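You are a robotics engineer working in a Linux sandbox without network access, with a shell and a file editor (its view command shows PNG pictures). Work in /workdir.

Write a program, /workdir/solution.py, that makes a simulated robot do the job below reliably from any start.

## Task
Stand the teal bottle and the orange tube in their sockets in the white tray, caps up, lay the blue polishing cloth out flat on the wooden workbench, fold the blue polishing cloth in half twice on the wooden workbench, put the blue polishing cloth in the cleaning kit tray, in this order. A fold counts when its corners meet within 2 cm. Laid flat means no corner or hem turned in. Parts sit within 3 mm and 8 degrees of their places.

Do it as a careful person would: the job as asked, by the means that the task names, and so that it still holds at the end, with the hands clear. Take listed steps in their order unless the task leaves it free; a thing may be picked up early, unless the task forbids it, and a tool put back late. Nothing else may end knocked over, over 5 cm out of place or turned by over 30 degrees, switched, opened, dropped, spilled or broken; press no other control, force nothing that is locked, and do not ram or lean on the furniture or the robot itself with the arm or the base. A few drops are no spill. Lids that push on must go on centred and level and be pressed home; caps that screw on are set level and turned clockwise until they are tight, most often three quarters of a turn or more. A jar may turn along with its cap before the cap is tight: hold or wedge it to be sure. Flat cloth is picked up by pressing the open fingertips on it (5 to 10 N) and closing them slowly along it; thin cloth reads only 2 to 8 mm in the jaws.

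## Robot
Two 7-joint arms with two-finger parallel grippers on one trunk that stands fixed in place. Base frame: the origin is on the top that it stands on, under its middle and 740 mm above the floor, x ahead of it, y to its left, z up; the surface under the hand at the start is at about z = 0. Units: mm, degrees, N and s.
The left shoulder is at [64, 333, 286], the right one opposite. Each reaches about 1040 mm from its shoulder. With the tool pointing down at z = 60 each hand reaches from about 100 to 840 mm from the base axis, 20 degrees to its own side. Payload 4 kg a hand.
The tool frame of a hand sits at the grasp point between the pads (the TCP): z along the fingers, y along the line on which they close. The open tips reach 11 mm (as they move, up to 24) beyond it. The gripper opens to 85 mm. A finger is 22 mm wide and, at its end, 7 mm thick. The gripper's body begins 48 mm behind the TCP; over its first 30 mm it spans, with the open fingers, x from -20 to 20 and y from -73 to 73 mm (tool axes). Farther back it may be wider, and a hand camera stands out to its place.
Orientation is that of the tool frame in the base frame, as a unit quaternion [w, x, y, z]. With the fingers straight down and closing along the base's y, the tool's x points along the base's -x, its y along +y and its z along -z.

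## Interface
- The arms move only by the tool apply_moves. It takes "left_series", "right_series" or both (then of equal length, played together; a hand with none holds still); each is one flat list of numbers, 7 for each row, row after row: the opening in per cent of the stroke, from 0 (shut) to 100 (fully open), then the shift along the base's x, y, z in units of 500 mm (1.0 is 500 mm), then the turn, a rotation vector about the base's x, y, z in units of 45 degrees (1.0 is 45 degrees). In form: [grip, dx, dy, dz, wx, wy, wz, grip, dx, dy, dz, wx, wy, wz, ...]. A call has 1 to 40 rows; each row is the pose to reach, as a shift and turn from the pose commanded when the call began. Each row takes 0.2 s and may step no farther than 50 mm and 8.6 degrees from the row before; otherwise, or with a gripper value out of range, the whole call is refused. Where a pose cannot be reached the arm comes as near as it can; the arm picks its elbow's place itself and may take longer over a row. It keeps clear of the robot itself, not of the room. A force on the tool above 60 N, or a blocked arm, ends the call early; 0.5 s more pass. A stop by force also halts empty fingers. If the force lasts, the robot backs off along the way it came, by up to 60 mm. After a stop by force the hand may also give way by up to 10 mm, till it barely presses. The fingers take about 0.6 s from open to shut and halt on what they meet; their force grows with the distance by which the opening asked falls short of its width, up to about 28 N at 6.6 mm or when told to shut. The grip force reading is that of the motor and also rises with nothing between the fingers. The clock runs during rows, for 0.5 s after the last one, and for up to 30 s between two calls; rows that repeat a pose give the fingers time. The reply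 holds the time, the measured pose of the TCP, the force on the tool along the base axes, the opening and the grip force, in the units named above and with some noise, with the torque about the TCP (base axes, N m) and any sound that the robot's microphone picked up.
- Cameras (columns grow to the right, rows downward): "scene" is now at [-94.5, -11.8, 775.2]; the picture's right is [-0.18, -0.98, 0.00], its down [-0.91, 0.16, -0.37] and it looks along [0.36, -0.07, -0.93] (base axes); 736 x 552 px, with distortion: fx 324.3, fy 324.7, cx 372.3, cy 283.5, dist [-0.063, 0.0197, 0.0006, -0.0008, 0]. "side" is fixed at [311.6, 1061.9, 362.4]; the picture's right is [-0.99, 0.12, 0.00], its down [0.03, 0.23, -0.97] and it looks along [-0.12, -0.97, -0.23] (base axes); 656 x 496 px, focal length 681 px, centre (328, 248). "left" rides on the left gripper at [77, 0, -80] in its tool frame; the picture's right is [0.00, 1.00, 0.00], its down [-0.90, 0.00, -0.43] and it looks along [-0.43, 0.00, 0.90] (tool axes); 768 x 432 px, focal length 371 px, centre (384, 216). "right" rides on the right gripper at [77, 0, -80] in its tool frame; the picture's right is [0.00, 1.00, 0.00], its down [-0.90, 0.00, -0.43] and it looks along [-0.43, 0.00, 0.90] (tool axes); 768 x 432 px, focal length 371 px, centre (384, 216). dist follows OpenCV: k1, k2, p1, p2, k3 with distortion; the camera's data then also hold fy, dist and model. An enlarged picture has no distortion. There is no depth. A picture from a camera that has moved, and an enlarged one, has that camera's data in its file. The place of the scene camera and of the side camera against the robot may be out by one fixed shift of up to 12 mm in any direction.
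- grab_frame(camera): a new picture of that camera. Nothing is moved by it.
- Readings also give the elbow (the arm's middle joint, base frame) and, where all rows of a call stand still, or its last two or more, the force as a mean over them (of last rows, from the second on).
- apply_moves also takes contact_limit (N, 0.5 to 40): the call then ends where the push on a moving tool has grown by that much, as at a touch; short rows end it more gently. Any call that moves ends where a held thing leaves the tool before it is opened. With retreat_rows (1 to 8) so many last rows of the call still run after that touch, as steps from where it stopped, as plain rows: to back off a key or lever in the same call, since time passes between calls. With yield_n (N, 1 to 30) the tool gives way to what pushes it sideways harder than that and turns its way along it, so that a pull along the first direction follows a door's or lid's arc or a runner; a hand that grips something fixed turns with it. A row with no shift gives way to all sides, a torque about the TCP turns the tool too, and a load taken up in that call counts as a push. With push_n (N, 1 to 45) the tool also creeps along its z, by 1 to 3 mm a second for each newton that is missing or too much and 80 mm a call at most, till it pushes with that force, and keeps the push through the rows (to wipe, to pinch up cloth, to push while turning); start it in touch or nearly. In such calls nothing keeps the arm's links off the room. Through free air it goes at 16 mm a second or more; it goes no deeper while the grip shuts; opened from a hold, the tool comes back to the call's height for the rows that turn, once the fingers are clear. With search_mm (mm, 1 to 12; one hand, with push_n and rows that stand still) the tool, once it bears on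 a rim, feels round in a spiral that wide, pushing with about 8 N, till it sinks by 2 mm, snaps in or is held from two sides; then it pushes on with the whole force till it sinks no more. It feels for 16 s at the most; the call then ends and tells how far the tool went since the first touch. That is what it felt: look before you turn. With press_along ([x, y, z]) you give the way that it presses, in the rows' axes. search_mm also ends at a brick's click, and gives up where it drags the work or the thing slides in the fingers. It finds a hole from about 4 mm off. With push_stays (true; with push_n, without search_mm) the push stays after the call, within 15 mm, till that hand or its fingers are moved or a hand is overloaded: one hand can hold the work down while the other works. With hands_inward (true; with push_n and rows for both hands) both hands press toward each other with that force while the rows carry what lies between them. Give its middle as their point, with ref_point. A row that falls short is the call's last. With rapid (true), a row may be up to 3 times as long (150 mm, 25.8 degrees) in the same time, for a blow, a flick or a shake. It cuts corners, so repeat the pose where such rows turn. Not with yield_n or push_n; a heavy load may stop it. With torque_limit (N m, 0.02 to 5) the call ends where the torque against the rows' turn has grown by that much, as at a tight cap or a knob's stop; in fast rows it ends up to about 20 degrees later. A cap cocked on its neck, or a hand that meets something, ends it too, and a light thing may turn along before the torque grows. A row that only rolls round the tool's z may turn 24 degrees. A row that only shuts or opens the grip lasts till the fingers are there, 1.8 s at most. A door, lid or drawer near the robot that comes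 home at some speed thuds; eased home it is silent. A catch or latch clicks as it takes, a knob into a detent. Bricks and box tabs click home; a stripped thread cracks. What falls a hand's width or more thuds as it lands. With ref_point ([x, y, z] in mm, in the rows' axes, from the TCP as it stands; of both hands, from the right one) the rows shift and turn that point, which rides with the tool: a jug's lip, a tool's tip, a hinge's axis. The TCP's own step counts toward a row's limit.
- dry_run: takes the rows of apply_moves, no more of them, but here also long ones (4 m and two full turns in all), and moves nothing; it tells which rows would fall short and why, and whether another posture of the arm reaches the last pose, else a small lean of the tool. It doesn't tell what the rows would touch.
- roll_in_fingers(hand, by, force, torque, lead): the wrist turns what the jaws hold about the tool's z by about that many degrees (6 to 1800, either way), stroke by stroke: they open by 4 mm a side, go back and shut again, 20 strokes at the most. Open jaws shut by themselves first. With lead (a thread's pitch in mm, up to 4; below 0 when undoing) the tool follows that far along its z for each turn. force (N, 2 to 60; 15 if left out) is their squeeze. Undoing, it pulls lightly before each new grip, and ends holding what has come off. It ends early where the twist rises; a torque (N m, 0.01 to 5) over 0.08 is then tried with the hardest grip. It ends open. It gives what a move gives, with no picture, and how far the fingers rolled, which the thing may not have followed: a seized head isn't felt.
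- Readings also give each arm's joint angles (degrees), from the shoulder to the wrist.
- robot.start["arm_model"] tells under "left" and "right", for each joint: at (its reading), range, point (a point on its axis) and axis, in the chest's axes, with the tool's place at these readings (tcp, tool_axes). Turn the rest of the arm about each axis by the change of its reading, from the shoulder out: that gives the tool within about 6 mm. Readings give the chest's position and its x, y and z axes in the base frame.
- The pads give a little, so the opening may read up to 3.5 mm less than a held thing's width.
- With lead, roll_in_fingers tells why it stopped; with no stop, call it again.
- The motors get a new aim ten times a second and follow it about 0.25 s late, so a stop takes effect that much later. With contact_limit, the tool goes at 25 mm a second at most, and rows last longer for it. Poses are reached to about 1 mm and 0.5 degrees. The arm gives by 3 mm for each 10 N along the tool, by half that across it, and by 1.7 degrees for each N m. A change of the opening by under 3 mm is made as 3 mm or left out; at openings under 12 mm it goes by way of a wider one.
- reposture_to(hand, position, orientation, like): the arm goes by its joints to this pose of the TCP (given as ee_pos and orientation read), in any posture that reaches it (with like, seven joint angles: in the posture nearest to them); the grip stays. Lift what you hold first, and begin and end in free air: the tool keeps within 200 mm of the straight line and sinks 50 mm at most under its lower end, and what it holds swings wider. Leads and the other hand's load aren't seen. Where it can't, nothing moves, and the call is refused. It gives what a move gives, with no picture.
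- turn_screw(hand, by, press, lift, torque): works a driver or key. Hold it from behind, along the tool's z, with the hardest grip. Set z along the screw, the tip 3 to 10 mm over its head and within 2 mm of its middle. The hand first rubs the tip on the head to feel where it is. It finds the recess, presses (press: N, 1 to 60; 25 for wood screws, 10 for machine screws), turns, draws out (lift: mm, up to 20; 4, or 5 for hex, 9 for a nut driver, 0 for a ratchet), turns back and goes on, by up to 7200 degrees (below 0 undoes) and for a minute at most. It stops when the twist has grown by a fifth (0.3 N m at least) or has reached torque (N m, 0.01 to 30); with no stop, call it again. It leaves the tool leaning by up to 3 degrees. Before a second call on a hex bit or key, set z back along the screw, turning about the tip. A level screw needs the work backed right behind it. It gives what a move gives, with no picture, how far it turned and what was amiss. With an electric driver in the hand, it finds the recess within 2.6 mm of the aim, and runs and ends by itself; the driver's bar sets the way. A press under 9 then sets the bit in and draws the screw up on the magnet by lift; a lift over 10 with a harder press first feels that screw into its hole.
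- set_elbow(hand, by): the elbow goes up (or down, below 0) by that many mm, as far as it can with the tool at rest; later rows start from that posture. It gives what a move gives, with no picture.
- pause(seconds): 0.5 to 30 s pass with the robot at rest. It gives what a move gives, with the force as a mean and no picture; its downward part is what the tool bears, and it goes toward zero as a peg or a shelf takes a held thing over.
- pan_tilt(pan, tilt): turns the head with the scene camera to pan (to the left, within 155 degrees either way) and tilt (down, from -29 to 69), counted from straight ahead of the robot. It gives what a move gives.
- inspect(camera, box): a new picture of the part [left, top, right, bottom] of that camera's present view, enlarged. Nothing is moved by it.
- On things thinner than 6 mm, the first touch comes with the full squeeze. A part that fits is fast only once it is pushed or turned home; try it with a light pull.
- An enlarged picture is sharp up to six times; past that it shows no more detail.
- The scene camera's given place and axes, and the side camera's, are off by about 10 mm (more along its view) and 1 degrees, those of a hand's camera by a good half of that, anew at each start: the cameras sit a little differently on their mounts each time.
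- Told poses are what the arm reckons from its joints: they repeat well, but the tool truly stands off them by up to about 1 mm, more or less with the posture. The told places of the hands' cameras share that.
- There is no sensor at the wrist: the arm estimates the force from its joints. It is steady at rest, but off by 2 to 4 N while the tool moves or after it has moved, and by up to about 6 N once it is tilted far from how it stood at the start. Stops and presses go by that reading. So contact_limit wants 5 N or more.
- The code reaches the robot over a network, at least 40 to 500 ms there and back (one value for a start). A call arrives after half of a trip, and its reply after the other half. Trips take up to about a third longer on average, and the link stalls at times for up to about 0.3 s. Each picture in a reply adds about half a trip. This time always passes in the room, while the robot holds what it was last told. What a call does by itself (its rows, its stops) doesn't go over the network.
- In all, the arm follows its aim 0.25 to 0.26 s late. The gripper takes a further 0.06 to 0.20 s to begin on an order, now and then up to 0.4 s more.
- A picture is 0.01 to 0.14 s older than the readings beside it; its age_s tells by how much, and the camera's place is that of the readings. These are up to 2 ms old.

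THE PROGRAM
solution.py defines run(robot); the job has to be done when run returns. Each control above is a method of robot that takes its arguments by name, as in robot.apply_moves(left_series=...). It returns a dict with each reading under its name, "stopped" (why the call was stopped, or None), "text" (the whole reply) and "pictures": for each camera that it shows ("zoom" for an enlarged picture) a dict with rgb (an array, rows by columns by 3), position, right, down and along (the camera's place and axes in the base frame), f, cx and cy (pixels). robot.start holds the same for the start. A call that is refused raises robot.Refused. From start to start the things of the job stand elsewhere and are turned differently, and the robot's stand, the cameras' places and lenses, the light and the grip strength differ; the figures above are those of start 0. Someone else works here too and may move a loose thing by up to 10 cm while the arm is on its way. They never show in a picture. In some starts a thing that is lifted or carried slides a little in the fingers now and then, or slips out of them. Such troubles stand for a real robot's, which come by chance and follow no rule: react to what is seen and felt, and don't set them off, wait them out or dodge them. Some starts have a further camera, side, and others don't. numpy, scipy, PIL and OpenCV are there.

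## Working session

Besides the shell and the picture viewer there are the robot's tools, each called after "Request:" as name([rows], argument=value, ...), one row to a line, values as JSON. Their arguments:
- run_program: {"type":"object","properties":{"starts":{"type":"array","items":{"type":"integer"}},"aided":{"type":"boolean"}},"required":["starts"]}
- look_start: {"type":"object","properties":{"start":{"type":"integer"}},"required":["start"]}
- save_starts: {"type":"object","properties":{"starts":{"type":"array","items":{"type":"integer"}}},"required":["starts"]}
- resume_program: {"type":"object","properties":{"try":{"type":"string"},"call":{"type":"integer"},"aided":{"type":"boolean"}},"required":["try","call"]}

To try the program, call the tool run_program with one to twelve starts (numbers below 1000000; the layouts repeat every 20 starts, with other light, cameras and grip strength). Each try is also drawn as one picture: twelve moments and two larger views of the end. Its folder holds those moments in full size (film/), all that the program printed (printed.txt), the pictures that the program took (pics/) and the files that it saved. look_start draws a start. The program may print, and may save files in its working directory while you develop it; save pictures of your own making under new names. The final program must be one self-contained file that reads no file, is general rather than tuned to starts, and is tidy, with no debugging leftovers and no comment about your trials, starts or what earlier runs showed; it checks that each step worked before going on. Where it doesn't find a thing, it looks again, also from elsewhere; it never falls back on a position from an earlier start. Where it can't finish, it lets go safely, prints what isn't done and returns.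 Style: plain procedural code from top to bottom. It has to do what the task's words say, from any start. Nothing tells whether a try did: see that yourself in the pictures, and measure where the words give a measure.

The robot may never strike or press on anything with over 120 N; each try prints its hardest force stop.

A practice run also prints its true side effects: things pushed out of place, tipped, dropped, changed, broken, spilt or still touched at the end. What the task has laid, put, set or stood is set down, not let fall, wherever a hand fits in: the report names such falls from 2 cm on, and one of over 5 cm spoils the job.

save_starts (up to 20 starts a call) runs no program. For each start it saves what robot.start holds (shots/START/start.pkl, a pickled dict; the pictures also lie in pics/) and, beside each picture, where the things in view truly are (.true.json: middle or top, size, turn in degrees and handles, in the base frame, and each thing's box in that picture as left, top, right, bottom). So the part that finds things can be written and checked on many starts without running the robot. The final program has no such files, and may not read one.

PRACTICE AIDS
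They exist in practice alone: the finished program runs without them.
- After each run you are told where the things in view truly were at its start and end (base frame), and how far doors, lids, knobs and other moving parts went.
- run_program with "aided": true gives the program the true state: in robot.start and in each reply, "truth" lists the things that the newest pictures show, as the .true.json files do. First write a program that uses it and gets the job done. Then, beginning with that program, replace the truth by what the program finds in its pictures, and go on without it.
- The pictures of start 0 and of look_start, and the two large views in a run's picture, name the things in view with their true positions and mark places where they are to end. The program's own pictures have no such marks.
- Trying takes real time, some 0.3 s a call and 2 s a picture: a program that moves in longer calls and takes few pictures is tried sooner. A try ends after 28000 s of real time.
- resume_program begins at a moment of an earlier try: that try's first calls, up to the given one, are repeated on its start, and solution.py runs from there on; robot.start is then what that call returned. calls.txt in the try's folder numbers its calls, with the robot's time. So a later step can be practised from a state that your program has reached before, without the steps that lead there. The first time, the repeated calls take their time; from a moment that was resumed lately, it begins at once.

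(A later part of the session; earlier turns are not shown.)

```bash
cd /workdir && ls && wc -l src/*.py && cat src/a_base.py
```

```text
kin.py
last.sh
mk.sh
mont.py
pics
runs
shots
solution.py
src
src_old
start0
t
v
  354 src/a_base.py
  208 src/b_sight.py
  132 src/c_parts.py
  325 src/d_cloth.py
   49 src/dbg.py
   50 src/e_job.py
 1118 total
import numpy as np
import cv2
from scipy.optimize import least_squares
from scipy.spatial.transform import Rotation

UP = np.array([0.0, 0.0, 1.0])
AHEAD = np.array([1.0, 0.0])
LEFT = np.array([0.0, 1.0])
DOWN = np.diag([-1.0, 1.0, -1.0])
HANDS = ("left", "right")
SIDE = {"left": 1.0, "right": -1.0}
STROKE = 85.0
CEILING = 555.0          # joint centres stay this low, under the wall shelf
WALL_MARGIN = 75.0       # and this far from the wall behind the bench
CLOTH = 290.0            # side of the square cloth

READY = np.array([-89.0, 65.0, -121.0, 127.0, 52.0, 97.0, 133.0])
CAMERA = np.array([77.0, 0.0, -80.0])

WOOD = np.array([0.667, 0.529, 0.392], np.float32)
COLOURS = {              # hue range, saturation range and least value, once the bench is made WOOD
    "teal": ((150, 198), (0.25, 1), 0.12),
    "orange": ((5, 32), (0.63, 1), 0.3),
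    "blue": ((199, 250), (0.12, 1), 0.08),
    "white": ((0, 360), (0, 0.24), 0.42),
    "wood": ((15, 50), (0.27, 0.62), 0.3),
    "bright": ((0, 360), (0.27, 1), 0.08),
}

state = {}


class Trouble(Exception):
    """A step that cannot be carried on."""


# ---------------------------------------------------------------- geometry

def unit(v):
    v = np.asarray(v, float)
    return v / max(np.linalg.norm(v), 1e-9)


def turn(vector):
    return Rotation.from_rotvec(np.asarray(vector, float), degrees=True).as_matrix()


def turn_between(r0, r1):
    return Rotation.from_matrix(r1 @ r0.T).as_rotvec(degrees=True)


def heading(v):
    return np.degrees(np.arctan2(v[1], v[0]))


def toward(angle):
    return np.array([np.cos(np.radians(angle)), np.sin(np.radians(angle))])


def wrap(angle, period=360.0):
    return (angle + period / 2) % period - period / 2


def at(xy, z):
    return np.array([xy[0], xy[1], z], float)


def attitude(yaw, lean=0.0):
    """Fingers down with the camera looking toward yaw; lean swings the tips that way."""
    return turn([0, 0, yaw]) @ turn([0, -lean, 0]) @ DOWN


def tip_reach(gap):
    """How far the fingertips stand beyond the TCP at this opening."""
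    return np.sqrt(57.0 ** 2 - (gap / 2 - 6.0) ** 2) - 32.8


# -------------------------------------------------------------------- arms

def call(name, **arguments):
    try:
        reply = getattr(state["robot"], name)(**arguments)
    except state["robot"].Refused as refusal:
        raise Trouble(f"the robot refused a move: {refusal}")
    if "left_ee_pos" in reply:
        state["now"] = reply
    return reply


def pose(hand):
    w, x, y, z = state["now"][hand + "_orientation"]
    return np.array(state["now"][hand + "_ee_pos"], float), Rotation.from_quat([x, y, z, w]).as_matrix()


def joints(hand):
    return np.array(state["now"][hand + "_joint angles"], float)


def gap(hand):
    return state["now"][hand + "_finger_gap"]


def force(hand):
    return np.array(state["now"][hand + "_contact_force"], float)


def forward(hand, q):
    """Tool place, tool axes, joint points and joint axes for these joint angles."""
    model = state["model"][hand]
    r, t = np.eye(3), state["chest"].copy()
    points, axes = [], []
    for p, a, change in zip(np.array(model["point"]), np.array(model["axis"]), np.asarray(q) - model["at"]):
        points.append(r @ p + t)
        axes.append(r @ a)
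        step = cv2.Rodrigues(a * np.radians(change))[0]
        t = t + r @ (p - step @ p)
        r = r @ step
    return r @ model["tcp"] + t, r @ np.array(model["tool_axes"]).T, np.array(points), np.array(axes)


def follow(hand, q, goal):
    """The posture in which the arm reaches a nearby pose with the least joint motion."""
    for _ in range(2):
        p, r, points, axes = forward(hand, q)
        error = np.r_[(goal[0] - p) / 1000, cv2.Rodrigues(goal[1] @ r.T)[0].ravel()]
        jacobian = np.vstack([np.cross(axes, p - points).T / 1000, axes.T])
        q = q + np.degrees(jacobian.T @ np.linalg.solve(jacobian @ jacobian.T + 1e-5 * np.eye(6), error))
    return q


def swung(hand, q, rise):
    """The posture after the elbow has gone up by that much with the tool at rest."""
    p, r, points, _ = forward(hand, q)
    goal = points[3, 2] + rise
    for _ in range(12):
        _, _, points, axes = forward(hand, q)
        free = np.linalg.svd(np.vstack([np.cross(axes, p - points).T / 1000, axes.T]))[2][-1]
        slope = forward(hand, q + free)[2][3, 2] - points[3, 2]
        if abs(goal - points[3, 2]) < 3 or abs(slope) < 0.2:
            break
        q = follow(hand, q + free * np.clip((goal - points[3, 2]) / slope, -12, 12), (p, r))
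    return q


def room(hand, q):
    """A posture's margin, in about degrees, to joint stops, the shelf, the wall and the bench."""
    limits = np.array(state["model"][hand]["range"])
    points = forward(hand, q)[2]
    margins = [(q - limits[:, 0]).min() - 3, (limits[:, 1] - q).min() - 3, (points[3, 2] - 200) / 4, -15 - q[2]]
    for x, _, z in points[[3, 5]]:
        margins += [(CEILING - z) / 4, (state["wall"] - WALL_MARGIN - x) / 4]
    return min(margins)


def best_elbow(hand, q, poses):
    """The elbow shift after which the arm gets farthest along these poses, and its postures that far."""
    best = (0, [])
    for least in (min(0.0, room(hand, q) - 0.5), min(-4.0, room(hand, q) - 0.5)):
        for rise in (0, -50, 50, -100, 100, -150, 150):
            posture, postures = swung(hand, q, rise), []
            if room(hand, posture) < least:
                continue
            for goal in poses:
                posture = follow(hand, posture, goal)
                if room(hand, posture) < least:
                    break
                postures.append(posture)
            if len(postures) == len(poses):
                return rise, postures
            if len(postures) > len(best[1]):
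                best = (rise, postures)
        if best[1]:
            break
    return best


def end_posture(hand, route):
    """The posture in which the arm would end this route, or None if it has no way along it."""
    q = joints(hand)
    poses = steps({hand: pose(hand)}, {hand: route}, 220.0)[hand]
    while poses:
        postures = best_elbow(hand, q, poses)[1]
        if not postures:
            return None
        q, poses = postures[-1], poses[len(postures):]
    return q


def steps(starts, routes, speed):
    """Cuts the legs (place, axes, opening) of each hand's route into rows of equal count."""
    rows = {hand: [] for hand in routes}
    last = dict(starts)
    for leg in range(len(next(iter(routes.values())))):
        count = 1
        for hand, route in routes.items():
            (p0, r0), (p1, r1) = last[hand][:2], route[leg][:2]
            count = max(count, np.linalg.norm(p1 - p0) / (speed * 0.2), np.linalg.norm(turn_between(r0, r1)) / 8.0)
        count = int(np.ceil(count))
        for hand, route in routes.items():
            (p0, r0), (p1, r1, opening) = last[hand][:2], route[leg]
            spin = turn_between(r0, r1)
            for share in np.arange(1, count + 1) / count:
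                rows[hand].append((p0 + share * (p1 - p0), turn(share * spin) @ r0, opening))
            last[hand] = route[leg]
    return rows


def play(rows, **options):
    """Sends rows of (place, axes, opening in mm) for one or both hands. True if a touch ended them."""
    base = {hand: pose(hand) for hand in rows}
    first = steps(base, {hand: rows[hand][:1] for hand in rows}, 240.0)
    rows = {hand: first[hand] + rows[hand][1:] for hand in rows}
    while any(rows.values()):
        count = 40
        for hand in rows:
            turns = [np.linalg.norm(turn_between(base[hand][1], row[1])) for row in rows[hand]]
            count = min(count, next((i for i, angle in enumerate(turns) if angle > 120), len(turns)))
        series = {}
        for hand in rows:
            flat = []
            for p, r, opening in rows[hand][:count]:
                flat += [np.clip(100 * opening / STROKE, 0, 100), *((p - base[hand][0]) / 500),
                         *(turn_between(base[hand][1], r) / 45)]
            series[hand + "_series"] = [float(v) for v in flat]
            base[hand], state["opening"][hand] = (p, r), opening
        stopped = call("apply_moves", **series, **options)["stopped"]
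        trace(state["now"], list(rows), base) #DBG
        if stopped:
            if "left the tool" in stopped or not {"contact_limit", "search_mm"} & set(options):
                raise Trouble(stopped)
            return True
        rows = {hand: rows[hand][count:] for hand in rows}
    return False


def leg(hand, p, r=None, opening=None):
    return (np.asarray(p, float), pose(hand)[1] if r is None else r,
            state["opening"][hand] if opening is None else opening)


def travel(routes, speed=220.0, **options):
    """Takes one or both hands along their legs, moving an elbow where it would be in the way."""
    rows = steps({hand: pose(hand) for hand in routes}, routes, speed)
    while any(rows.values()):
        plans = {hand: best_elbow(hand, joints(hand), rows[hand]) for hand in rows}
        count = min(len(postures) for _, postures in plans.values())
        if count == 0:
            raise Trouble("an arm has no way to its next pose")
        for hand, (rise, _) in plans.items():
            if rise:
                print('  elbow', hand, rise, count, len(rows[hand])) #DBG
                call("set_elbow", hand=hand, by=float(rise))
        if play({hand: rows[hand][:count] for hand in rows}, **options):
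            return True
        if any(np.linalg.norm(pose(hand)[0] - rows[hand][count - 1][0]) > 25 for hand in rows):
            raise Trouble("an arm fell short of its pose")
        rows = {hand: rows[hand][count:] for hand in rows}
    return False


def move(hand, p, r=None, opening=None, speed=220.0, **options):
    return travel({hand: [leg(hand, p, r, opening)]}, speed, **options)


def yaw_of(hand):
    """The hand's yaw, counted through whole turns as its wrist has rolled."""
    yaw = heading(pose(hand)[1][:, 1]) - 90
    rolled = SIDE[hand] * (88 - joints(hand)[6])
    return rolled + wrap(yaw - rolled)


def swing(hand, p, yaw, lean, opening=STROKE):
    """Takes a hand to a pose high over the bench, turning it the way that its wrist allows."""
    start, now = pose(hand)[0], yaw_of(hand)
    route = []
    if abs(yaw - now) > 100 or (np.linalg.norm((p - start)[:2]) > 120 and min(start[2], p[2]) < 170):
        route.append(leg(hand, at((start + p) / 2, 200), attitude((now + yaw) / 2, lean), opening))
    travel({hand: route + [leg(hand, p, attitude(yaw, lean), opening)]})


def set_fingers(hands, opening):
    play({hand: [(*pose(hand), opening)] for hand in hands})


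def reposture(hand, q):
    p, r, _, _ = forward(hand, q)
    x, y, z, w = Rotation.from_matrix(r).as_quat()
    reply = call("reposture_to", hand=hand, position=p.tolist(), orientation=[w, x, y, z], like=[float(v) for v in q])
    trace(reply, [hand]) #DBG


def lower_elbows():
    """Draws both hands out from under the shelf and swings the elbows out and down."""
    starts = {hand: pose(hand) for hand in HANDS}

    def wrist_roll(hand, route):
        q = joints(hand)
        for row in steps(starts, {hand: route}, 200.0)[hand]:
            q = follow(hand, q, row)
        return abs(q[6])

    routes = {}
    for hand in HANDS:
        options = [[(np.array([230.0, SIDE[hand] * 520, 200.0]), attitude(SIDE[hand] * yaw), STROKE)]
                   for yaw in (0, 40, 80)]
        routes[hand] = min(options, key=lambda route: wrist_roll(hand, route))
    play(steps(starts, routes, 200.0))
    for hand in HANDS:
        reposture(hand, (joints(hand) + READY) / 2)
        reposture(hand, READY)


def tipped(r, way, angle):
    """The attitude with the wrist tipped toward that way."""
    return turn(np.cross(UP, at(way, 0)) * angle) @ r


def tip_leg(hand, tip, r, opening=None):
    """A leg given by the place of the fingertips."""
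    opening = state["opening"][hand] if opening is None else opening
    return leg(hand, np.asarray(tip, float) - r[:, 2] * tip_reach(opening), r, opening)


def tip_of(hand):
    p, r = pose(hand)
    return p + r[:, 2] * tip_reach(gap(hand))


def holding(hand):
    return state["opening"][hand] == 0 and gap(hand) > 1.0


def withdraw():
    """Lowers what the hands still hold, lets go of it and takes them up from the bench."""
    for hand in HANDS:
        try:
            if holding(hand) and tip_of(hand)[2] > 45:
                travel({hand: [tip_leg(hand, at(tip_of(hand), 30), attitude(yaw_of(hand)))]}, 100.0, contact_limit=8)
        except Trouble as trouble:
            print(f"The {hand} hand could not go down: {trouble}")
    for hand in HANDS:
        try:
            set_fingers([hand], min(STROKE, gap(hand) + 25))
        except Trouble as trouble:
            print(f"The {hand} hand could not open: {trouble}")
    for hand in HANDS:
        try:
            p = pose(hand)[0]
            if p[2] < 170:
                travel({hand: [leg(hand, at(p, max(p[2], 110))), leg(hand, at(p, 190), attitude(yaw_of(hand)))]}, 150.0)
        except Trouble as trouble:
            print(f"The {hand} hand could not rise: {trouble}")
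```

```bash
cd /workdir && cat src/b_sight.py src/c_parts.py
```

```text
# ----------------------------------------------------------------- cameras

def project(view, points):
    """Pixels of base-frame points in a picture."""
    local = (np.asarray(points, float) - view["position"]) @ view["axes"]
    return np.array([view["cx"], view["cy"]]) - 0.5 + view["f"] * local[..., :2] / np.maximum(local[..., 2:], 1.0)


def redraw(view, points):
    """The picture's colours at a grid of base-frame points; black where it shows nothing."""
    pixels = project(view, points).astype(np.float32)
    return cv2.remap(view["rgb"], pixels[..., 0], pixels[..., 1], cv2.INTER_LINEAR)


def overhead(view, centre, half, z, step):
    """The picture redrawn on the level plane z, with the base-frame place of each cell."""
    offsets = np.arange(-half, half + step / 2, step)
    cells = np.stack(np.meshgrid(centre[0] + offsets, centre[1] + offsets, indexing="ij"), -1)
    return redraw(view, np.dstack([cells, np.full(cells.shape[:2], float(z))])), cells


def remounted(view, error):
    """The view with its camera shifted and turned on its mount."""
    position, axes = view["told"]
    return dict(view, position=position + axes @ error[:3], axes=axes @ turn(error[3:]))


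def as_view(picture):
    """A picture of the right camera with its colour cast and the known error of its mount taken out."""
    told = (np.array(picture["position"], float), np.array([picture[k] for k in ("right", "down", "along")]).T)
    view = remounted(dict(picture, told=told, rgb=picture["rgb"].astype(np.float32) / 255), state["mount"])
    if "gain" not in state:
        bench = overhead(view, (400, 0), 300, 0, 4)[0].reshape(-1, 3)
        state["gain"] = WOOD / np.median(bench[(bench[:, 0] > 0.15) & (bench[:, 0] > 1.15 * bench[:, 2])], 0)
    view["rgb"] *= state["gain"]
    return view


def look():
    return as_view(call("grab_frame", camera="right")["pictures"]["right"])


def viewpoint(target, yaw, lean, distance):
    """The hand's pose from which its camera looks at the target."""
    r = attitude(yaw, lean)
    return np.asarray(target, float) - r @ (CAMERA + unit([-0.43, 0, 0.90]) * distance), r


def coloured(rgb, name):
    hue, saturation, value = np.moveaxis(cv2.cvtColor(rgb, cv2.COLOR_RGB2HSV), -1, 0)
    hues, saturations, dimmest = COLOURS[name]
    return ((hue >= hues[0]) & (hue <= hues[1]) & (saturation >= saturations[0])
            & (saturation <= saturations[1]) & (value >= dimmest))


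def patches(mask, least):
    """The connected parts of a mask with at least that many cells, largest first."""
    count, labels, stats, _ = cv2.connectedComponentsWithStats(mask.astype(np.uint8))
    order = sorted(range(1, count), key=lambda i: -stats[i, cv2.CC_STAT_AREA])
    return [labels == i for i in order if stats[i, cv2.CC_STAT_AREA] >= least]


def morph(mask, operation, size):
    kernel = cv2.getStructuringElement(cv2.MORPH_ELLIPSE, (size, size))
    return cv2.morphologyEx(mask.astype(np.uint8), operation, kernel) > 0


def hull(mask):
    return cv2.fillConvexPoly(np.zeros(mask.shape, np.uint8), cv2.convexHull(cv2.findNonZero(mask.astype(np.uint8))), 1) > 0


def rectangle(points):
    """Middle, unit vector of the long side, length and width of the tightest rectangle."""
    corners = cv2.boxPoints(cv2.minAreaRect(np.asarray(points, np.float32))).astype(float)
    long, short = sorted([corners[1] - corners[0], corners[2] - corners[1]], key=np.linalg.norm, reverse=True)
    return corners.mean(0), unit(long), np.linalg.norm(long), np.linalg.norm(short)


def depth_in(outline, point):
    """How far a point lies inside an outline; below 0 outside."""
    return cv2.pointPolygonTest(outline.astype(np.float32), (float(point[0]), float(point[1])), True)


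def view_from(target, yaw, lean, distance):
    """Takes the right hand to a viewpoint, at a safe height, and looks."""
    p, r = viewpoint(target, yaw, lean, distance)
    swing("right", p, yaw, lean)
    return look()


def search(see, first):
    """Looks over the bench with the right hand until something is seen."""
    places = [(380, -230), (360, -450), (380, 0), (520, -300), (330, -660), (220, -170), (520, -50)]
    for place in [first] + places:
        try:
            found = see(view_from(at(place, 0), 0, -10, 350))
        except Trouble:
            continue
        if found is not None:
            return found
    return None


# ------------------------------------------------------------ tray, sockets

def see_tray(view):
    """The white tray's rectangle, at the height of its rim, and the coloured rings in it, widest first."""
    rgb, cells = overhead(view, view["position"] + 300 * view["axes"][:, 2], 420, 30, 1.0)
    for white in patches(coloured(rgb, "white"), 9000):
        inside = hull(white)
        middle, axis, length, width = rectangle(cells[inside])
        if 240 < length < 310 and 180 < width < 250:
            rings = patches(morph(coloured(rgb, "bright") & morph(inside, cv2.MORPH_ERODE, 11), cv2.MORPH_OPEN, 3), 300)
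            rings = [cells[hull(ring)] for ring in rings]
            rings = [ring.mean(0) for ring in rings if rectangle(ring)[2] < 75 and rectangle(ring)[3] > 22]
            return dict(middle=middle, axis=axis, length=length, width=width, rings=rings, view=view)
    return None


def see_empty_tray(view):
    tray = see_tray(view)
    return tray if tray is not None and len(tray["rings"]) == 2 else None


def see_ring(view, guess, reach=14.0):
    """Middle, inner and outer radius of a ring's top, on the plane of the guess, and how plain it is."""
    step, half = 0.25, 50.0
    rgb, _ = overhead(view, guess, half, guess[2], step)
    shades = cv2.GaussianBlur(np.log(rgb + 0.05), (0, 0), 1.5)
    shades = np.dstack([shades.mean(2), 2 * (shades[..., 0] - shades[..., 1]), 2 * (shades[..., 2] - shades[..., 1])])
    slopes = np.gradient(shades, axis=0), np.gradient(shades, axis=1)
    spokes = toward(np.arange(0, 360, 7.5)).T

    def best(middles, radii):
        points = ((middles[:, None, None] + radii[:, None, None] * spokes + half) / step).astype(np.float32)
        points = points.reshape(len(middles), -1, 2)
        along = [cv2.remap(s, points[..., 1], points[..., 0], cv2.INTER_LINEAR).reshape(len(middles), len(radii), -1, 3)
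                 for s in slopes]
        edge = np.sqrt(np.linalg.norm(along[0] * spokes[:, :1] + along[1] * spokes[:, 1:], axis=-1)).mean(-1)
        apart = radii[None, :] - radii[:, None]
        pairs = (edge[:, :, None] + edge[:, None, :]) * ((apart > 3.5) & (apart < 12))
        i, inner, outer = np.unravel_index(pairs.argmax(), pairs.shape)
        return middles[i], radii[inner], radii[outer], pairs.max() / (2 * np.median(edge))

    def grid(extent, pitch):
        line = np.arange(-extent, extent + pitch / 2, pitch)
        return np.stack(np.meshgrid(line, line), -1).reshape(-1, 2)

    middle, inner, outer, plainness = best(grid(reach, 0.7), np.arange(7.0, 32.0, 0.5))
    close = np.arange(-0.6, 0.61, 0.1)
    middle, inner, outer, _ = best(middle + grid(0.7, 0.07), np.r_[inner + close, outer + close])
    return at(guess[:2] + middle, guess[2]), inner, outer, plainness


def fit_mount(sightings, rings):
    """The camera's error on its mount and the rings' places that best explain all sightings."""
    def misses(x):
        pixels = [project(remounted(view, x[:6]), x[6 + 3 * i:9 + 3 * i]) - pixel for view, i, pixel in sightings]
        return np.r_[np.ravel(pixels), x[:3] / 8, x[3:6] / 1.0]

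    fit = least_squares(misses, np.r_[np.zeros(6), np.ravel(rings)], loss="soft_l1")
    return fit.x[:6], fit.x[6:].reshape(-1, 3), np.abs(fit.fun[:-6])


def survey_tray():
    """Finds the tray and its sockets, and from several views of them the right camera's error."""
    place = (360, -420)
    for _ in range(3):
        tray = search(see_empty_tray, place)
        if tray is None:
            break
        rings = [at(ring, 30) for ring in tray["rings"]]
        place = np.mean(tray["rings"], 0)
        sightings = []
        for yaw, lean, distance, aside in ((0, -20, 230, 90), (0, -5, 240, -110), (-55, -30, 220, 0), (-115, -5, 240, 40)):
            view = view_from(at(place + aside * toward(yaw + 90), 0), yaw, lean, distance)
            for i, guess in enumerate(rings):
                top, _, _, plainness = see_ring(view, guess)
                print('  ring', i, np.round(top, 1), round(plainness, 2)) #DBG
                if plainness > 1.6:
                    sightings.append((view, i, project(view, top)))
        if len(sightings) >= 7:
            error, rings, misses = fit_mount(sightings, rings)
            print('  mount', np.round(error, 2), np.round(rings, 1).tolist(), np.round(misses.max(), 2)) #DBG
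            if misses.max() < 2.0:
                state["mount"] = error
                state["sockets"] = {"teal": rings[0], "orange": rings[1]}
                tray = see_tray(remounted(tray["view"], error)) or tray
                state["tray"] = dict(tray, axis=tray["axis"] * np.sign(tray["axis"] @ (tray["middle"] - place)))
                return
    raise Trouble("the tray's sockets were not found")


def locate_tray():
    """Looks at the tray again and, if it was moved, carries its sockets along."""
    old = state["tray"]
    tray = search(see_tray, old["middle"] - 60 * old["axis"])
    if tray is None:
        raise Trouble("the tray was not found again")
    spin = wrap(heading(tray["axis"]) - heading(old["axis"]), 180)
    print('  tray', np.round(tray["middle"], 1), round(spin, 1), round(tray["length"]), round(tray["width"])) #DBG
    if np.linalg.norm(tray["middle"] - old["middle"]) > 6 or abs(spin) > 3:
        for colour, socket in state["sockets"].items():
            state["sockets"][colour] = at(tray["middle"], 0) + turn([0, 0, spin]) @ (socket - at(old["middle"], 0))
        state["tray"] = dict(tray, axis=toward(heading(old["axis"]) + spin))
    return tray["view"]


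# ----------------------------------------------------------- bottle and tube

def see_part(view, colour, radius=12.0):
    """A lying part's foot, the way to its white cap, its radius and the length of its coloured body."""
    rgb, cells = overhead(view, view["position"] + 250 * view["axes"][:, 2], 400, radius, 1.0)
    found = patches(morph(morph(coloured(rgb, colour), cv2.MORPH_OPEN, 3), cv2.MORPH_CLOSE, 7), 350)
    found = [rectangle(cells[patch]) for patch in found]
    found = [box for box in found if 12 < box[3] < 55 and 1.7 * box[3] < box[2] < 135]
    if not found:
        return None
    middle, axis, _, width = found[0]
    for _ in range(2):
        rgb, cells = overhead(view, middle, 90, width / 2, 0.4)
        body = cells[hull(patches(morph(morph(coloured(rgb, colour), cv2.MORPH_OPEN, 5), cv2.MORPH_CLOSE, 17), 1)[0])]
        middle, axis, length, width = rectangle(body)
    axis = np.linalg.svd(body - body.mean(0), full_matrices=False)[2][0]
    along, across = (cells - middle) @ axis, np.abs((cells - middle) @ [-axis[1], axis[0]])
    white = coloured(rgb, "white")
    caps = []
    for end in (1, -1):
        strip = (end * along > length / 2 + 1) & (end * along < length / 2 + 9)
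        caps.append(white[strip & (across < 5)].mean()
                    - white[strip & (across > width / 2 + 3) & (across < width / 2 + 9)].mean())
    if max(caps) < 0.3:
        return None
    axis = axis if caps[0] > caps[1] else -axis
    return dict(foot=middle - axis * length / 2, axis=axis, radius=width / 2, length=length)


def find_part(colour):
    """Looks for the lying part, and again from close above until two looks agree."""
    place = state["tray"]["middle"] + 160 * state["tray"]["axis"] + 40 * AHEAD
    part = search(lambda view: see_part(view, colour), place)
    for _ in range(5):
        if part is None:
            break
        middle = part["foot"] + part["axis"] * part["length"] / 2
        yaw = wrap(heading(-part["axis"]) + 110) - 110
        close = see_part(view_from(at(middle, 0), yaw, -20, 200), colour)
        print('  part', close) #DBG
        if close and np.linalg.norm(close["foot"] - part["foot"]) < 25 and close["axis"] @ part["axis"] > 0.9:
            return dict(close, yaw=yaw + wrap(heading(-close["axis"]) - yaw))
        part = close or search(lambda view: see_part(view, colour), middle)
    raise Trouble(f"the {colour} part was not found")


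def pick_part(part):
    """Grips the lying part across its body, the camera on the cap's side. Gives how it is held."""
    radius, height = part["radius"], max(40.0, 0.62 * part["length"])
    spot = at(part["foot"] + height * part["axis"], radius)
    lean = float(np.clip((state["wall"] - 100 - spot[0]) / 5.4, 3, 20)) if part["axis"][0] > 0.5 else 20.0
    r = attitude(part["yaw"], lean)
    beyond = tip_reach(2 * radius) - (radius - 1.5 - 11 * np.sin(np.radians(lean))) / np.cos(np.radians(lean))
    grasp = spot - beyond * r[:, 2]
    move("right", grasp + UP * (2 * radius + 12), r, 2 * radius + 26)
    if move("right", grasp, r, contact_limit=10):
        raise Trouble("the fingers met something on their way down")
    set_fingers(["right"], 0)
    if abs(gap("right") - 2 * radius + 1) > 4.5:
        set_fingers(["right"], 2 * radius + 26)
        raise Trouble("the fingers did not close on the part")
    look() #DBG
    return dict(part, spot=spot, lean=lean, beyond=beyond, height=height, lying=(grasp, r))


def upright_pose(held, foot, yaw):
    """The hand's pose that stands the held part with its foot at that place."""
    r = attitude(yaw, held["lean"] - 90)
    return foot + UP * held["height"] - held["beyond"] * r[:, 2], r


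def seat_part(held, socket):
    """Carries the held part over its socket, turns it upright and lowers it in, or else lays it back."""
    lifted = leg("right", held["lying"][0] + UP * 110, held["lying"][1])
    travel({"right": [lifted]})
    for yaw in (-105, -90, -120, -75):
        route = [leg("right", at(held["spot"] + (socket - held["spot"]) * min(1, 1.5 * share), 190),
                     attitude(held["yaw"] + (yaw - held["yaw"]) * share, held["lean"] - 90 * share ** 2))
                 for share in (1 / 3, 2 / 3, 1)] + [leg("right", *upright_pose(held, socket + UP * 15, yaw))]
        if end_posture("right", route) is not None:
            break
    travel({"right": route})
    look() #DBG
    seated, r = upright_pose(held, at(socket, 4), yaw)
    move("right", seated, r, contact_limit=6)
    if pose("right")[0][2] > seated[2] + 6:
        play({"right": [(*pose("right"), 0)] * 2}, push_n=10, search_mm=6, press_along=[0, 0, -1])
        print('searched', state['now']['text'][-300:]) #DBG
    print('left', np.round(pose("right")[0] - seated, 1)) #DBG
    look() #DBG
    if pose("right")[0][2] > seated[2] + 13:
        travel({"right": route[::-1] + [lifted, leg("right", held["lying"][0] + UP * 20, held["lying"][1])]})
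        move("right", *held["lying"], contact_limit=6)
        raise Trouble("the part did not go into its socket")
    set_fingers(["right"], 2 * held["radius"] + 18)
    back = pose("right")[0] - 45 * r[:, 2] + UP * 10
    travel({"right": [leg("right", back), leg("right", at(back, 190)),
                      leg("right", at(socket, 210), attitude(yaw + 20, -20), STROKE)]})


def stands(view, colour):
    """Whether the picture shows the part upright in its socket: its colour above the ring, and its white cap."""
    part, socket = state["parts"][colour], state["sockets"][colour]
    round_it = socket[:2] + part["radius"] * toward(np.arange(0, 360, 20)).T
    body = project(view, [at(xy, z) for xy in round_it for z in (socket[2] + 4, part["length"])])
    cap = project(view, [at((xy + 2 * socket[:2]) / 3, part["length"] + 14) for xy in round_it])
    shares = []
    for pixels, name in ((body, colour), (cap, "white")):
        area = cv2.fillConvexPoly(np.zeros(view["rgb"].shape[:2], np.uint8), cv2.convexHull(pixels.astype(np.int32)), 1)
        shares.append(coloured(view["rgb"], name)[area > 0].sum() / max(1, area.sum()))
    print('stands', colour, np.round(shares, 2)) #DBG
    return shares[0] > 0.15 and shares[1] > 0.4


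def stand_part(colour):
    """Stands one part in its socket, beginning anew after a miss or a slip."""
    for attempt in range(6):
        try:
            if attempt:
                top, _, _, plainness = see_ring(view_from(at(state["sockets"][colour], 0), -55, -30, 230), state["sockets"][colour])
                if plainness > 1.6:
                    state["sockets"][colour] = top
            state["parts"][colour] = find_part(colour)
            seat_part(pick_part(state["parts"][colour]), state["sockets"][colour])
        except Trouble as trouble:
            print(f"Standing the {colour} part: {trouble}")
            withdraw()
        if colour in state["parts"] and stands(locate_tray(), colour):
            return
    raise Trouble(f"the {colour} part does not stand in its socket")
```

```bash
cd /workdir && cat src/d_cloth.py
```

```text
# -------------------------------------------------------- seeing the cloth

def see_cloth(view, z=2.0):
    """The outline of the cloth."""
    rgb, cells = overhead(view, view["position"] + 400 * view["axes"][:, 2], 450, z, 1.0)
    found = patches(morph(coloured(rgb, "blue"), cv2.MORPH_OPEN, 3), 4000)
    if not found:
        return None
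    contour = max(cv2.findContours(found[0].astype(np.uint8), cv2.RETR_EXTERNAL, cv2.CHAIN_APPROX_NONE)[0], key=len)
    return cells[contour[:, 0, 1], contour[:, 0, 0]]


def see_wall(view):
    """Notes where the bench ends at the wall, if the picture shows it."""
    rgb, cells = overhead(view, (720, view["position"][1] + 120), 120, 0, 2.0)
    wood = np.nonzero(coloured(rgb, "wood").mean(1) > 0.5)[0]
    if len(wood) > 10 and wood[-1] < len(rgb) - 15 and rgb[wood[-1] + 12].any(1).mean() > 0.8:
        state["wall"] = cells[wood[-1], 0, 0]


def overview(place):
    """Parks the left hand and sees the cloth's outline from above with the right one."""
    others = [(420, 60), (420, -130), (420, 200), (300, 60)]
    for _ in range(7):
        place = np.clip(place, (280, -330), (520, 200))
        p, r = viewpoint(at(place - 30 * LEFT, 0), -90, -36, 400)
        travel({"right": [leg("right", p, r, STROKE)],
                "left": [leg("left", [330, max(370, place[1] + 300), 180], attitude(20), STROKE)]})
        view = look()
        see_wall(view)
        outline = see_cloth(view)
        if outline is None and not others:
            break
        middle = others.pop(0) if outline is None else np.clip(rectangle(outline)[0], (280, -330), (520, 200))
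        if outline is not None and np.linalg.norm(middle - place) < 55:
            return outline
        place = middle
    raise Trouble("the cloth was not found")


def fit_line(points):
    """A point and the direction of the line through these points, and their scatter about it."""
    middle = points.mean(0)
    _, spread, axes = np.linalg.svd(points - middle, full_matrices=False)
    return middle, axes[0], spread[-1] / np.sqrt(len(points))


def meeting(a, b):
    return a[0] + a[1] * np.linalg.lstsq(np.c_[a[1], -b[1]], b[0] - a[0], rcond=None)[0][0]


def quadrilateral(outline):
    """Where the outline's four sides meet: far left, near left, near right and far right."""
    middle, axis, _, _ = rectangle(outline)
    lines = []
    for angle in wrap(heading(axis), 90) + np.arange(4) * 90:
        out, along = (outline - middle) @ toward(angle), (outline - middle) @ toward(angle + 90)
        side = outline[(out > 0) & (np.abs(along) < 0.75 * along.max())]
        lines.append(fit_line(side if len(side) > 5 else outline[out > 0]))
    return np.array([meeting(lines[i], lines[(i + 1) % 4]) for i in range(4)])


def outermost(outline, guess, a, b):
    """The corner of the tightest right angle, open against a and b, round the outline near the guess."""
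    distances = np.linalg.norm(outline - guess, axis=1)
    near = outline[distances < distances.min() + 30]
    return a * np.percentile(near @ a, 95) + b * np.percentile(near @ b, 95)


def free_corners(outline):
    """The sharp right angles of an outline, best first: their flaw, tip and heading into the cloth."""
    found = []
    for i, point in enumerate(outline):
        edges = [fit_line(outline[(i + way * np.arange(3, 28)) % len(outline)]) for way in (1, -1)]
        a, b = (edge[1] * np.sign(edge[1] @ (edge[0] - point)) for edge in edges)
        if abs(a @ b) < 0.6:
            tip, inward = meeting(*edges), unit(a + b)
            if depth_in(outline, tip + 15 * inward) > 0:
                flaw = edges[0][2] + edges[1][2] + 4 * abs(a @ b) + np.linalg.norm(tip - point) / 3
                found.append((flaw, tip, heading(inward)))
    corners = []
    for corner in sorted(found, key=lambda corner: corner[0]):
        if all(np.linalg.norm(corner[1] - other[1]) > 40 for other in corners):
            corners.append(corner)
    return corners


def shape_of(outline):
    """What the outline shows: the cloth "flat", in "half", in "quarters" or "crumpled"."""
    corners = quadrilateral(outline)
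    sides = np.linalg.norm(corners - np.roll(corners, 1, 0), axis=1) / CLOTH
    missing = max(np.linalg.norm(outline - corner, axis=1).min() for corner in corners)
    print('shape', np.round(sides * CLOTH), round(missing), 'wall', round(state["wall"])) #DBG
    whole, halved = np.abs(sides - 1) < 0.09, np.abs(sides - 0.49) < 0.11
    if np.all(np.abs(sides - 1) < 0.05) and missing < 19:
        return "flat"
    if whole[::2].all() and halved[1::2].all() and missing < 25:
        return "half"
    if halved.all() and missing < 30:
        return "quarters"
    return "crumpled"


def unmoved(outline, spot):
    """Whether the right camera still finds the cloth's outline round this spot where it was."""
    rgb, cells = overhead(look(), spot, 42, 3, 3.0)
    depth = np.array([depth_in(outline, cell) for cell in cells.reshape(-1, 2)])
    wrong = np.where(depth > 0, coloured(rgb, "wood").ravel(), coloured(rgb, "blue").ravel())
    print('  unmoved %.3f' % np.mean(wrong & (np.abs(depth) > 8))) #DBG
    return np.mean(wrong & (np.abs(depth) > 8)) < 0.06


# ------------------------------------------------------- handling the cloth

def hover(outline, tips, axes, widths):
    """Brings the open hands over their spots and makes sure that the cloth is still under them."""
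    travel({hand: [tip_leg(hand, at(tips[hand], 60), axes[hand], widths[hand])] for hand in tips})
    if "right" in tips and not unmoved(outline, tips["right"][:2]):
        raise Trouble("the cloth has been moved")


def pinch(outline, spots, axes, width, push):
    """Presses the open fingertips on the cloth and closes them evenly along it."""
    hover(outline, spots, axes, dict.fromkeys(spots, width))
    hands = list(spots)
    for width in (width, width + 6):
        travel({hand: [tip_leg(hand, at(spots[hand], z), axes[hand], width) for z in (14, 7)] for hand in hands})
        openings = [width] * 4 + [0.7 * width, 0.4 * width] + [0] * 3
        play({hand: [(*pose(hand), opening) for opening in openings] for hand in hands}, push_n=push)
        hands = [hand for hand in hands if not holding(hand)]
        if not hands:
            return
        print('missed', hands) #DBG
        travel({hand: [tip_leg(hand, at(spots[hand], 25), axes[hand], width)] for hand in hands})
    raise Trouble("the fingers took up no cloth")


def nip(outline, edges, inward, depths, axes, push, roll):
    """Takes up all layers at an edge: one finger stays on the cloth, the other rolls in from the bare bench."""
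    def place(hand, opening):
        r = tipped(axes[hand], -inward, np.degrees(np.arctan2(roll, max(opening, 14) + 7)))
        outward = unit(np.cross(r[:, 2], np.cross(at(-inward, 0), r[:, 2])))
        return at(edges[hand] + depths[hand] * inward, 0) + outward * opening / 2, r

    widths = {hand: depths[hand] + 7 + roll for hand in edges}
    first = {hand: place(hand, widths[hand]) for hand in edges}
    hover(outline, {hand: first[hand][0] for hand in edges}, {hand: first[hand][1] for hand in edges}, widths)
    travel({hand: [tip_leg(hand, first[hand][0] + (9 + roll / 2) * UP, first[hand][1])] for hand in edges})
    asked = [1, 1, 1, 1, 0.8, 0.6, 0.4, 0.24, 0, 0, 0]
    reached = [1, 1, 1, 0.8, 0.6, 0.4, 0.24, 0.1, 0.1, 0.1, 0.1]
    rows = {hand: [] for hand in edges}
    for hand in edges:
        origin = pose(hand)[0] + 14 * first[hand][1][:, 2] - first[hand][0]
        for share, lagging in zip(asked, reached):
            tip, r = place(hand, lagging * widths[hand])
            rows[hand].append((origin + tip - 14 * r[:, 2], r, share * widths[hand]))
    play(rows, push_n=push)
    print('held', [gap(hand) for hand in edges]) #DBG
    if not all(holding(hand) for hand in edges):
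        raise Trouble("the fingers took up no cloth")


def let_go(axes, way, opening):
    """Opens the fingers on the laid cloth and draws them out of it."""
    set_fingers(axes, opening)
    travel({hand: [leg(hand, pose(hand)[0] - 30 * pose(hand)[1][:, 2] + at(8 * way, 0)),
                   leg(hand, at(pose(hand)[0][:2] + 25 * way, 110), axes[hand])] for hand in axes})


def smooth(ends, axes, way, floor=0.0):
    """Strokes the top layers out to these ends: one finger holds them while the other opens away from it."""
    def stroke(hand, short, z, opening):
        return tip_leg(hand, at(ends[hand] - short * way, floor + z), tipped(axes[hand], way, -4), opening)

    travel({hand: [stroke(hand, 72, 55, 0), stroke(hand, 72, 4, 0)] for hand in ends}, 160.0)
    play({hand: [stroke(hand, 72 - opening / 2, 4 + opening / 29, opening) for opening in np.arange(1, 10) * 80 / 9]
          for hand in ends})
    travel({hand: [stroke(hand, 32, 50, 80), stroke(hand, 10, 55, 0)] for hand in ends})
    dbg_report('opened') #DBG
    r = tipped(axes["right"], way, 15)
    travel({"right": [tip_leg("right", at(ends["right"] - 4 * way, floor + z), r, 0) for z in (35, 2, 2, 2, 2, 55)]}, 100.0)


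def work_middle():
    """The line on the bench, beside the tray, along which the cloth is worked."""
    return float(np.clip(state["tray"]["middle"][1] + 420, 20, 45))


def spread(outline):
    """Lifts the cloth by two corners, lets it hang out and lays it by drawing it forward over the bench."""
    corners = free_corners(outline)
    print('corners', [(round(f, 1), *np.round(p), round(b)) for f, p, b in corners[:4]]) #DBG
    pairs = [dict(left=a, right=b) for a in corners for b in corners
             if a[1][1] > b[1][1] and 130 < np.linalg.norm(a[1] - b[1]) < 1.05 * CLOTH]
    if pairs:
        chosen = min(pairs, key=lambda pair: sum(flaw - tip[0] / 100 for flaw, tip, _ in pair.values()))
    else:
        tip = outline[outline[:, 0].argmax()]
        chosen = dict(right=corners[0] if corners else (0, tip, heading(outline.mean(0) - tip)))
    spots, first, last = {}, {}, {}
    for hand, (_, tip, inward) in chosen.items():
        inward += V['twist'][hand] #DBG
        spots[hand] = tip + 7 * toward(inward)
        yaw = SIDE[hand] * (wrap(SIDE[hand] * inward + 90 - 20, 180) + 20)
        first[hand] = attitude(yaw)
        last[hand] = attitude(yaw + wrap(-SIDE[hand] * 45 - yaw, 180))
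    pinch(outline, spots, first, 54, 8)
    middle, half = work_middle(), CLOTH / 2 - 20

    def hold(hand, x, z, tilt, slant=0.0):
        across, sag = half * toward(slant)
        tip = [x, middle + SIDE[hand] * across, z - 2 * sag * (hand == "right")]
        return tip_leg(hand, tip, turn([0.3 * slant, 0, 0]) @ tipped(last[hand], AHEAD, tilt))

    travel({hand: [leg(hand, at(pose(hand)[0], 110)), hold(hand, 320, 200, 20), hold(hand, 200, 282, 38)]
            for hand in spots}, 150.0)
    # Hanging askew for a moment takes some of the skew out of the weave.
    travel({hand: [hold(hand, 200, 312, 45, V['slant'])] * 3 + [hold(hand, 200, 282, 38)] for hand in spots}, 150.0)
    path = ((295, 238, 26), (470, 62, 8), (525, 28, V['tilt'] / 2), (545, 26, V['tilt']))
    travel({hand: [hold(hand, *point) for point in path] for hand in spots}, 130.0)
    set_fingers(spots, 40)
    travel({hand: [leg(hand, at(pose(hand)[0], 80))] for hand in spots})
    return np.array([425, middle])


def fold_once(outline):
    """Lifts the flat cloth by the ends of its middle line, so that it hangs in half, and lays it toward the robot."""
    far_left, near_left, near_right, far_right = quadrilateral(outline)
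    across = unit(near_left - near_right)
    middle = (near_left + near_right) / 2 + CLOTH / 2 * unit(far_left - near_left + far_right - near_right)
    spots = {hand: middle + SIDE[hand] * (CLOTH / 2 - 15) * across for hand in HANDS}
    pinch(outline, spots, {hand: attitude(heading(across) - 90 + SIDE[hand] * 90) for hand in HANDS}, 68, 9)
    axes = {hand: attitude(SIDE[hand] * 90) for hand in HANDS}
    crease = np.array([360.0, work_middle()])

    def hold(hand, short, z, tilt):
        tip = crease + short * AHEAD + SIDE[hand] * (CLOTH / 2 - 15) * LEFT
        return tip_leg(hand, at(tip, z), tipped(axes[hand], -AHEAD, tilt))

    travel({hand: [tip_leg(hand, at(tip_of(hand), 137), pose(hand)[1]), hold(hand, 207, 132, 18)] for hand in HANDS}, 140.0)
    path = ((97, 98, 18), (47, 58, 15), (15, 24, 15), (0, 7, 15))
    travel({hand: [hold(hand, *point) for point in path] for hand in HANDS}, 110.0)
    let_go(axes, -AHEAD / 2, 30)
    return crease + 58 * AHEAD


def fold_again(outline):
    """Takes the strip's left end at both its corners, turns it over onto the right end and smooths it."""
    far_left, near_left, near_right, far_right = quadrilateral(outline)
    way = unit(far_right - far_left)
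    out = toward(heading(way) + 90)
    axes = {"right": attitude(heading(out) - 180, 6), "left": attitude(heading(out), 6)}
    edges = {"right": outermost(outline, far_left, -way, out) - V['side'] * out}
    apart = max(88.0, (edges["right"] - near_left) @ out - 20)
    edges["left"] = near_left + ((edges["right"] - near_left) @ out - apart) * out
    ends = {"right": outermost(outline, far_right, way, out) - V['side'] * out - V['short'] * way}
    ends["left"] = near_right + ((ends["right"] - near_right) @ out - apart) * out
    print('apart %d' % apart) #DBG
    depths = {"right": V['depth'], "left": 41}
    travel({"right": [leg("right", at(edges["right"] + 220 * way, 170), attitude(-150))],
            "left": [leg("left", at(edges["left"] - 100 * way - 25 * out, 150), attitude(10))]})
    nip(outline, edges, way, depths, axes, 9, 1.2)
    dbg_report('nipped') #DBG

    def hold(hand, share, z, turned):
        first, last = edges[hand] + (depths[hand] - 2) * way, ends[hand] - (depths[hand] - {"right": 13, "left": 7}[hand]) * way
        r = tipped(axes[hand], way, turned * {"right": 55, "left": 31}[hand])
        return tip_leg(hand, at(first + share * (last - first), z), r)

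    path = ((0.04, 30, 0), (0.2, 68, 0.1), (0.45, 84, 0.45), (0.7, 72, 0.8), (0.9, 42, 0.93), (1, 21, 1))
    travel({hand: [hold(hand, *point) for point in path] for hand in HANDS}, 125.0)
    dbg_report('laid') #DBG
    set_fingers(HANDS, 24)
    travel({hand: [leg(hand, pose(hand)[0] + at(25 * way, 6)), leg(hand, pose(hand)[0] + at(45 * way, 30)),
                   tip_leg(hand, at(ends[hand] - 50 * way, 65), axes[hand], 0)] for hand in HANDS}, 110.0)
    smooth({"right": ends["right"] + 2 * out, "left": ends["left"] + 4 * out}, axes, way)
    travel({"left": [leg("left", at(ends["left"] - 340 * way - 20 * out, 150), attitude(20), STROKE)],
            "right": [leg("right", at(ends["right"], 170), attitude(-140), STROKE)]})
    return ends["right"] - 70 * way - 50 * out


def compartment():
    """The middle of the tray's large compartment."""
    tray = state["tray"]
    divider = (state["sockets"]["teal"][:2] - tray["middle"]) @ tray["axis"] + 34
    return tray["middle"] + (divider + tray["length"] / 2 - 2) / 2 * tray["axis"]


def put_away(outline):
    """Takes the folded cloth by its four corners together and lays it in the tray along its diagonal."""
    corners = quadrilateral(outline)
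    i = {'S': 3, 'K': 1}[V['grip']] #DBG
    lead = unit(unit(corners[i] - corners[i - 1]) + unit(corners[i] - corners[i - 3]))
    corner = outermost(outline, corners[i], toward(heading(lead) + 45), toward(heading(lead) - 45))
    corner += lead * ((outline @ lead).max() - corner @ lead)
    way = toward(heading(state["tray"]["axis"]) - 135)
    yaw, depth, middle = heading(lead) - 90, V['D'], compartment()
    spin = heading(way) - heading(lead)
    swing("right", at(corner, 150), yaw, 0, depth + 10)
    nip(outline, {"right": corner}, -lead, {"right": depth}, {"right": attitude(yaw)}, 10, 2.5)
    dbg_report('nipped') #DBG
    here, r = tip_of("right")[:2], attitude(yaw + spin)

    def hold(along, z, tilt):
        return tip_leg("right", at(middle + along * way, z), tipped(r, way, tilt))

    travel({"right": [tip_leg("right", at(here - 25 * lead, 70), attitude(yaw)),
                      tip_leg("right", at(here - 30 * lead, 200), attitude(yaw)),
                      tip_leg("right", at((here + middle - 100 * way) / 2, 200), tipped(attitude(yaw + spin / 2), way, 14)),
                      hold(-100, 200, 27), hold(-100, 183, 28)]}, 150.0)
    travel({"right": [hold(-65, 135, 25), hold(70 - depth, 80, 25), hold(106 - depth, V['zend'], 20)]}, 110.0)
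    let_go({"right": r}, 0.3 * way, 36)
    outline = see_cloth(view_from(at(middle, 0), -90, -25, 300), 8)
    dbg_report('in tray') #DBG
    if V['grip'] == 'S' and outline is not None:
        end = outermost(outline, middle + 100 * way, toward(heading(way) + 45), toward(heading(way) - 45)) - 16 * way
        r = attitude(heading(way) - 90)
        swing("right", at(end - 72 * way, 150), heading(way) - 90, 0, 0)
        smooth({"right": end}, {"right": r}, way, 4.0)
        move("right", at(pose("right")[0], 160))
        view_from(at(middle, 0), -90, -25, 300)
        dbg_report('smoothed') #DBG
    return middle
```

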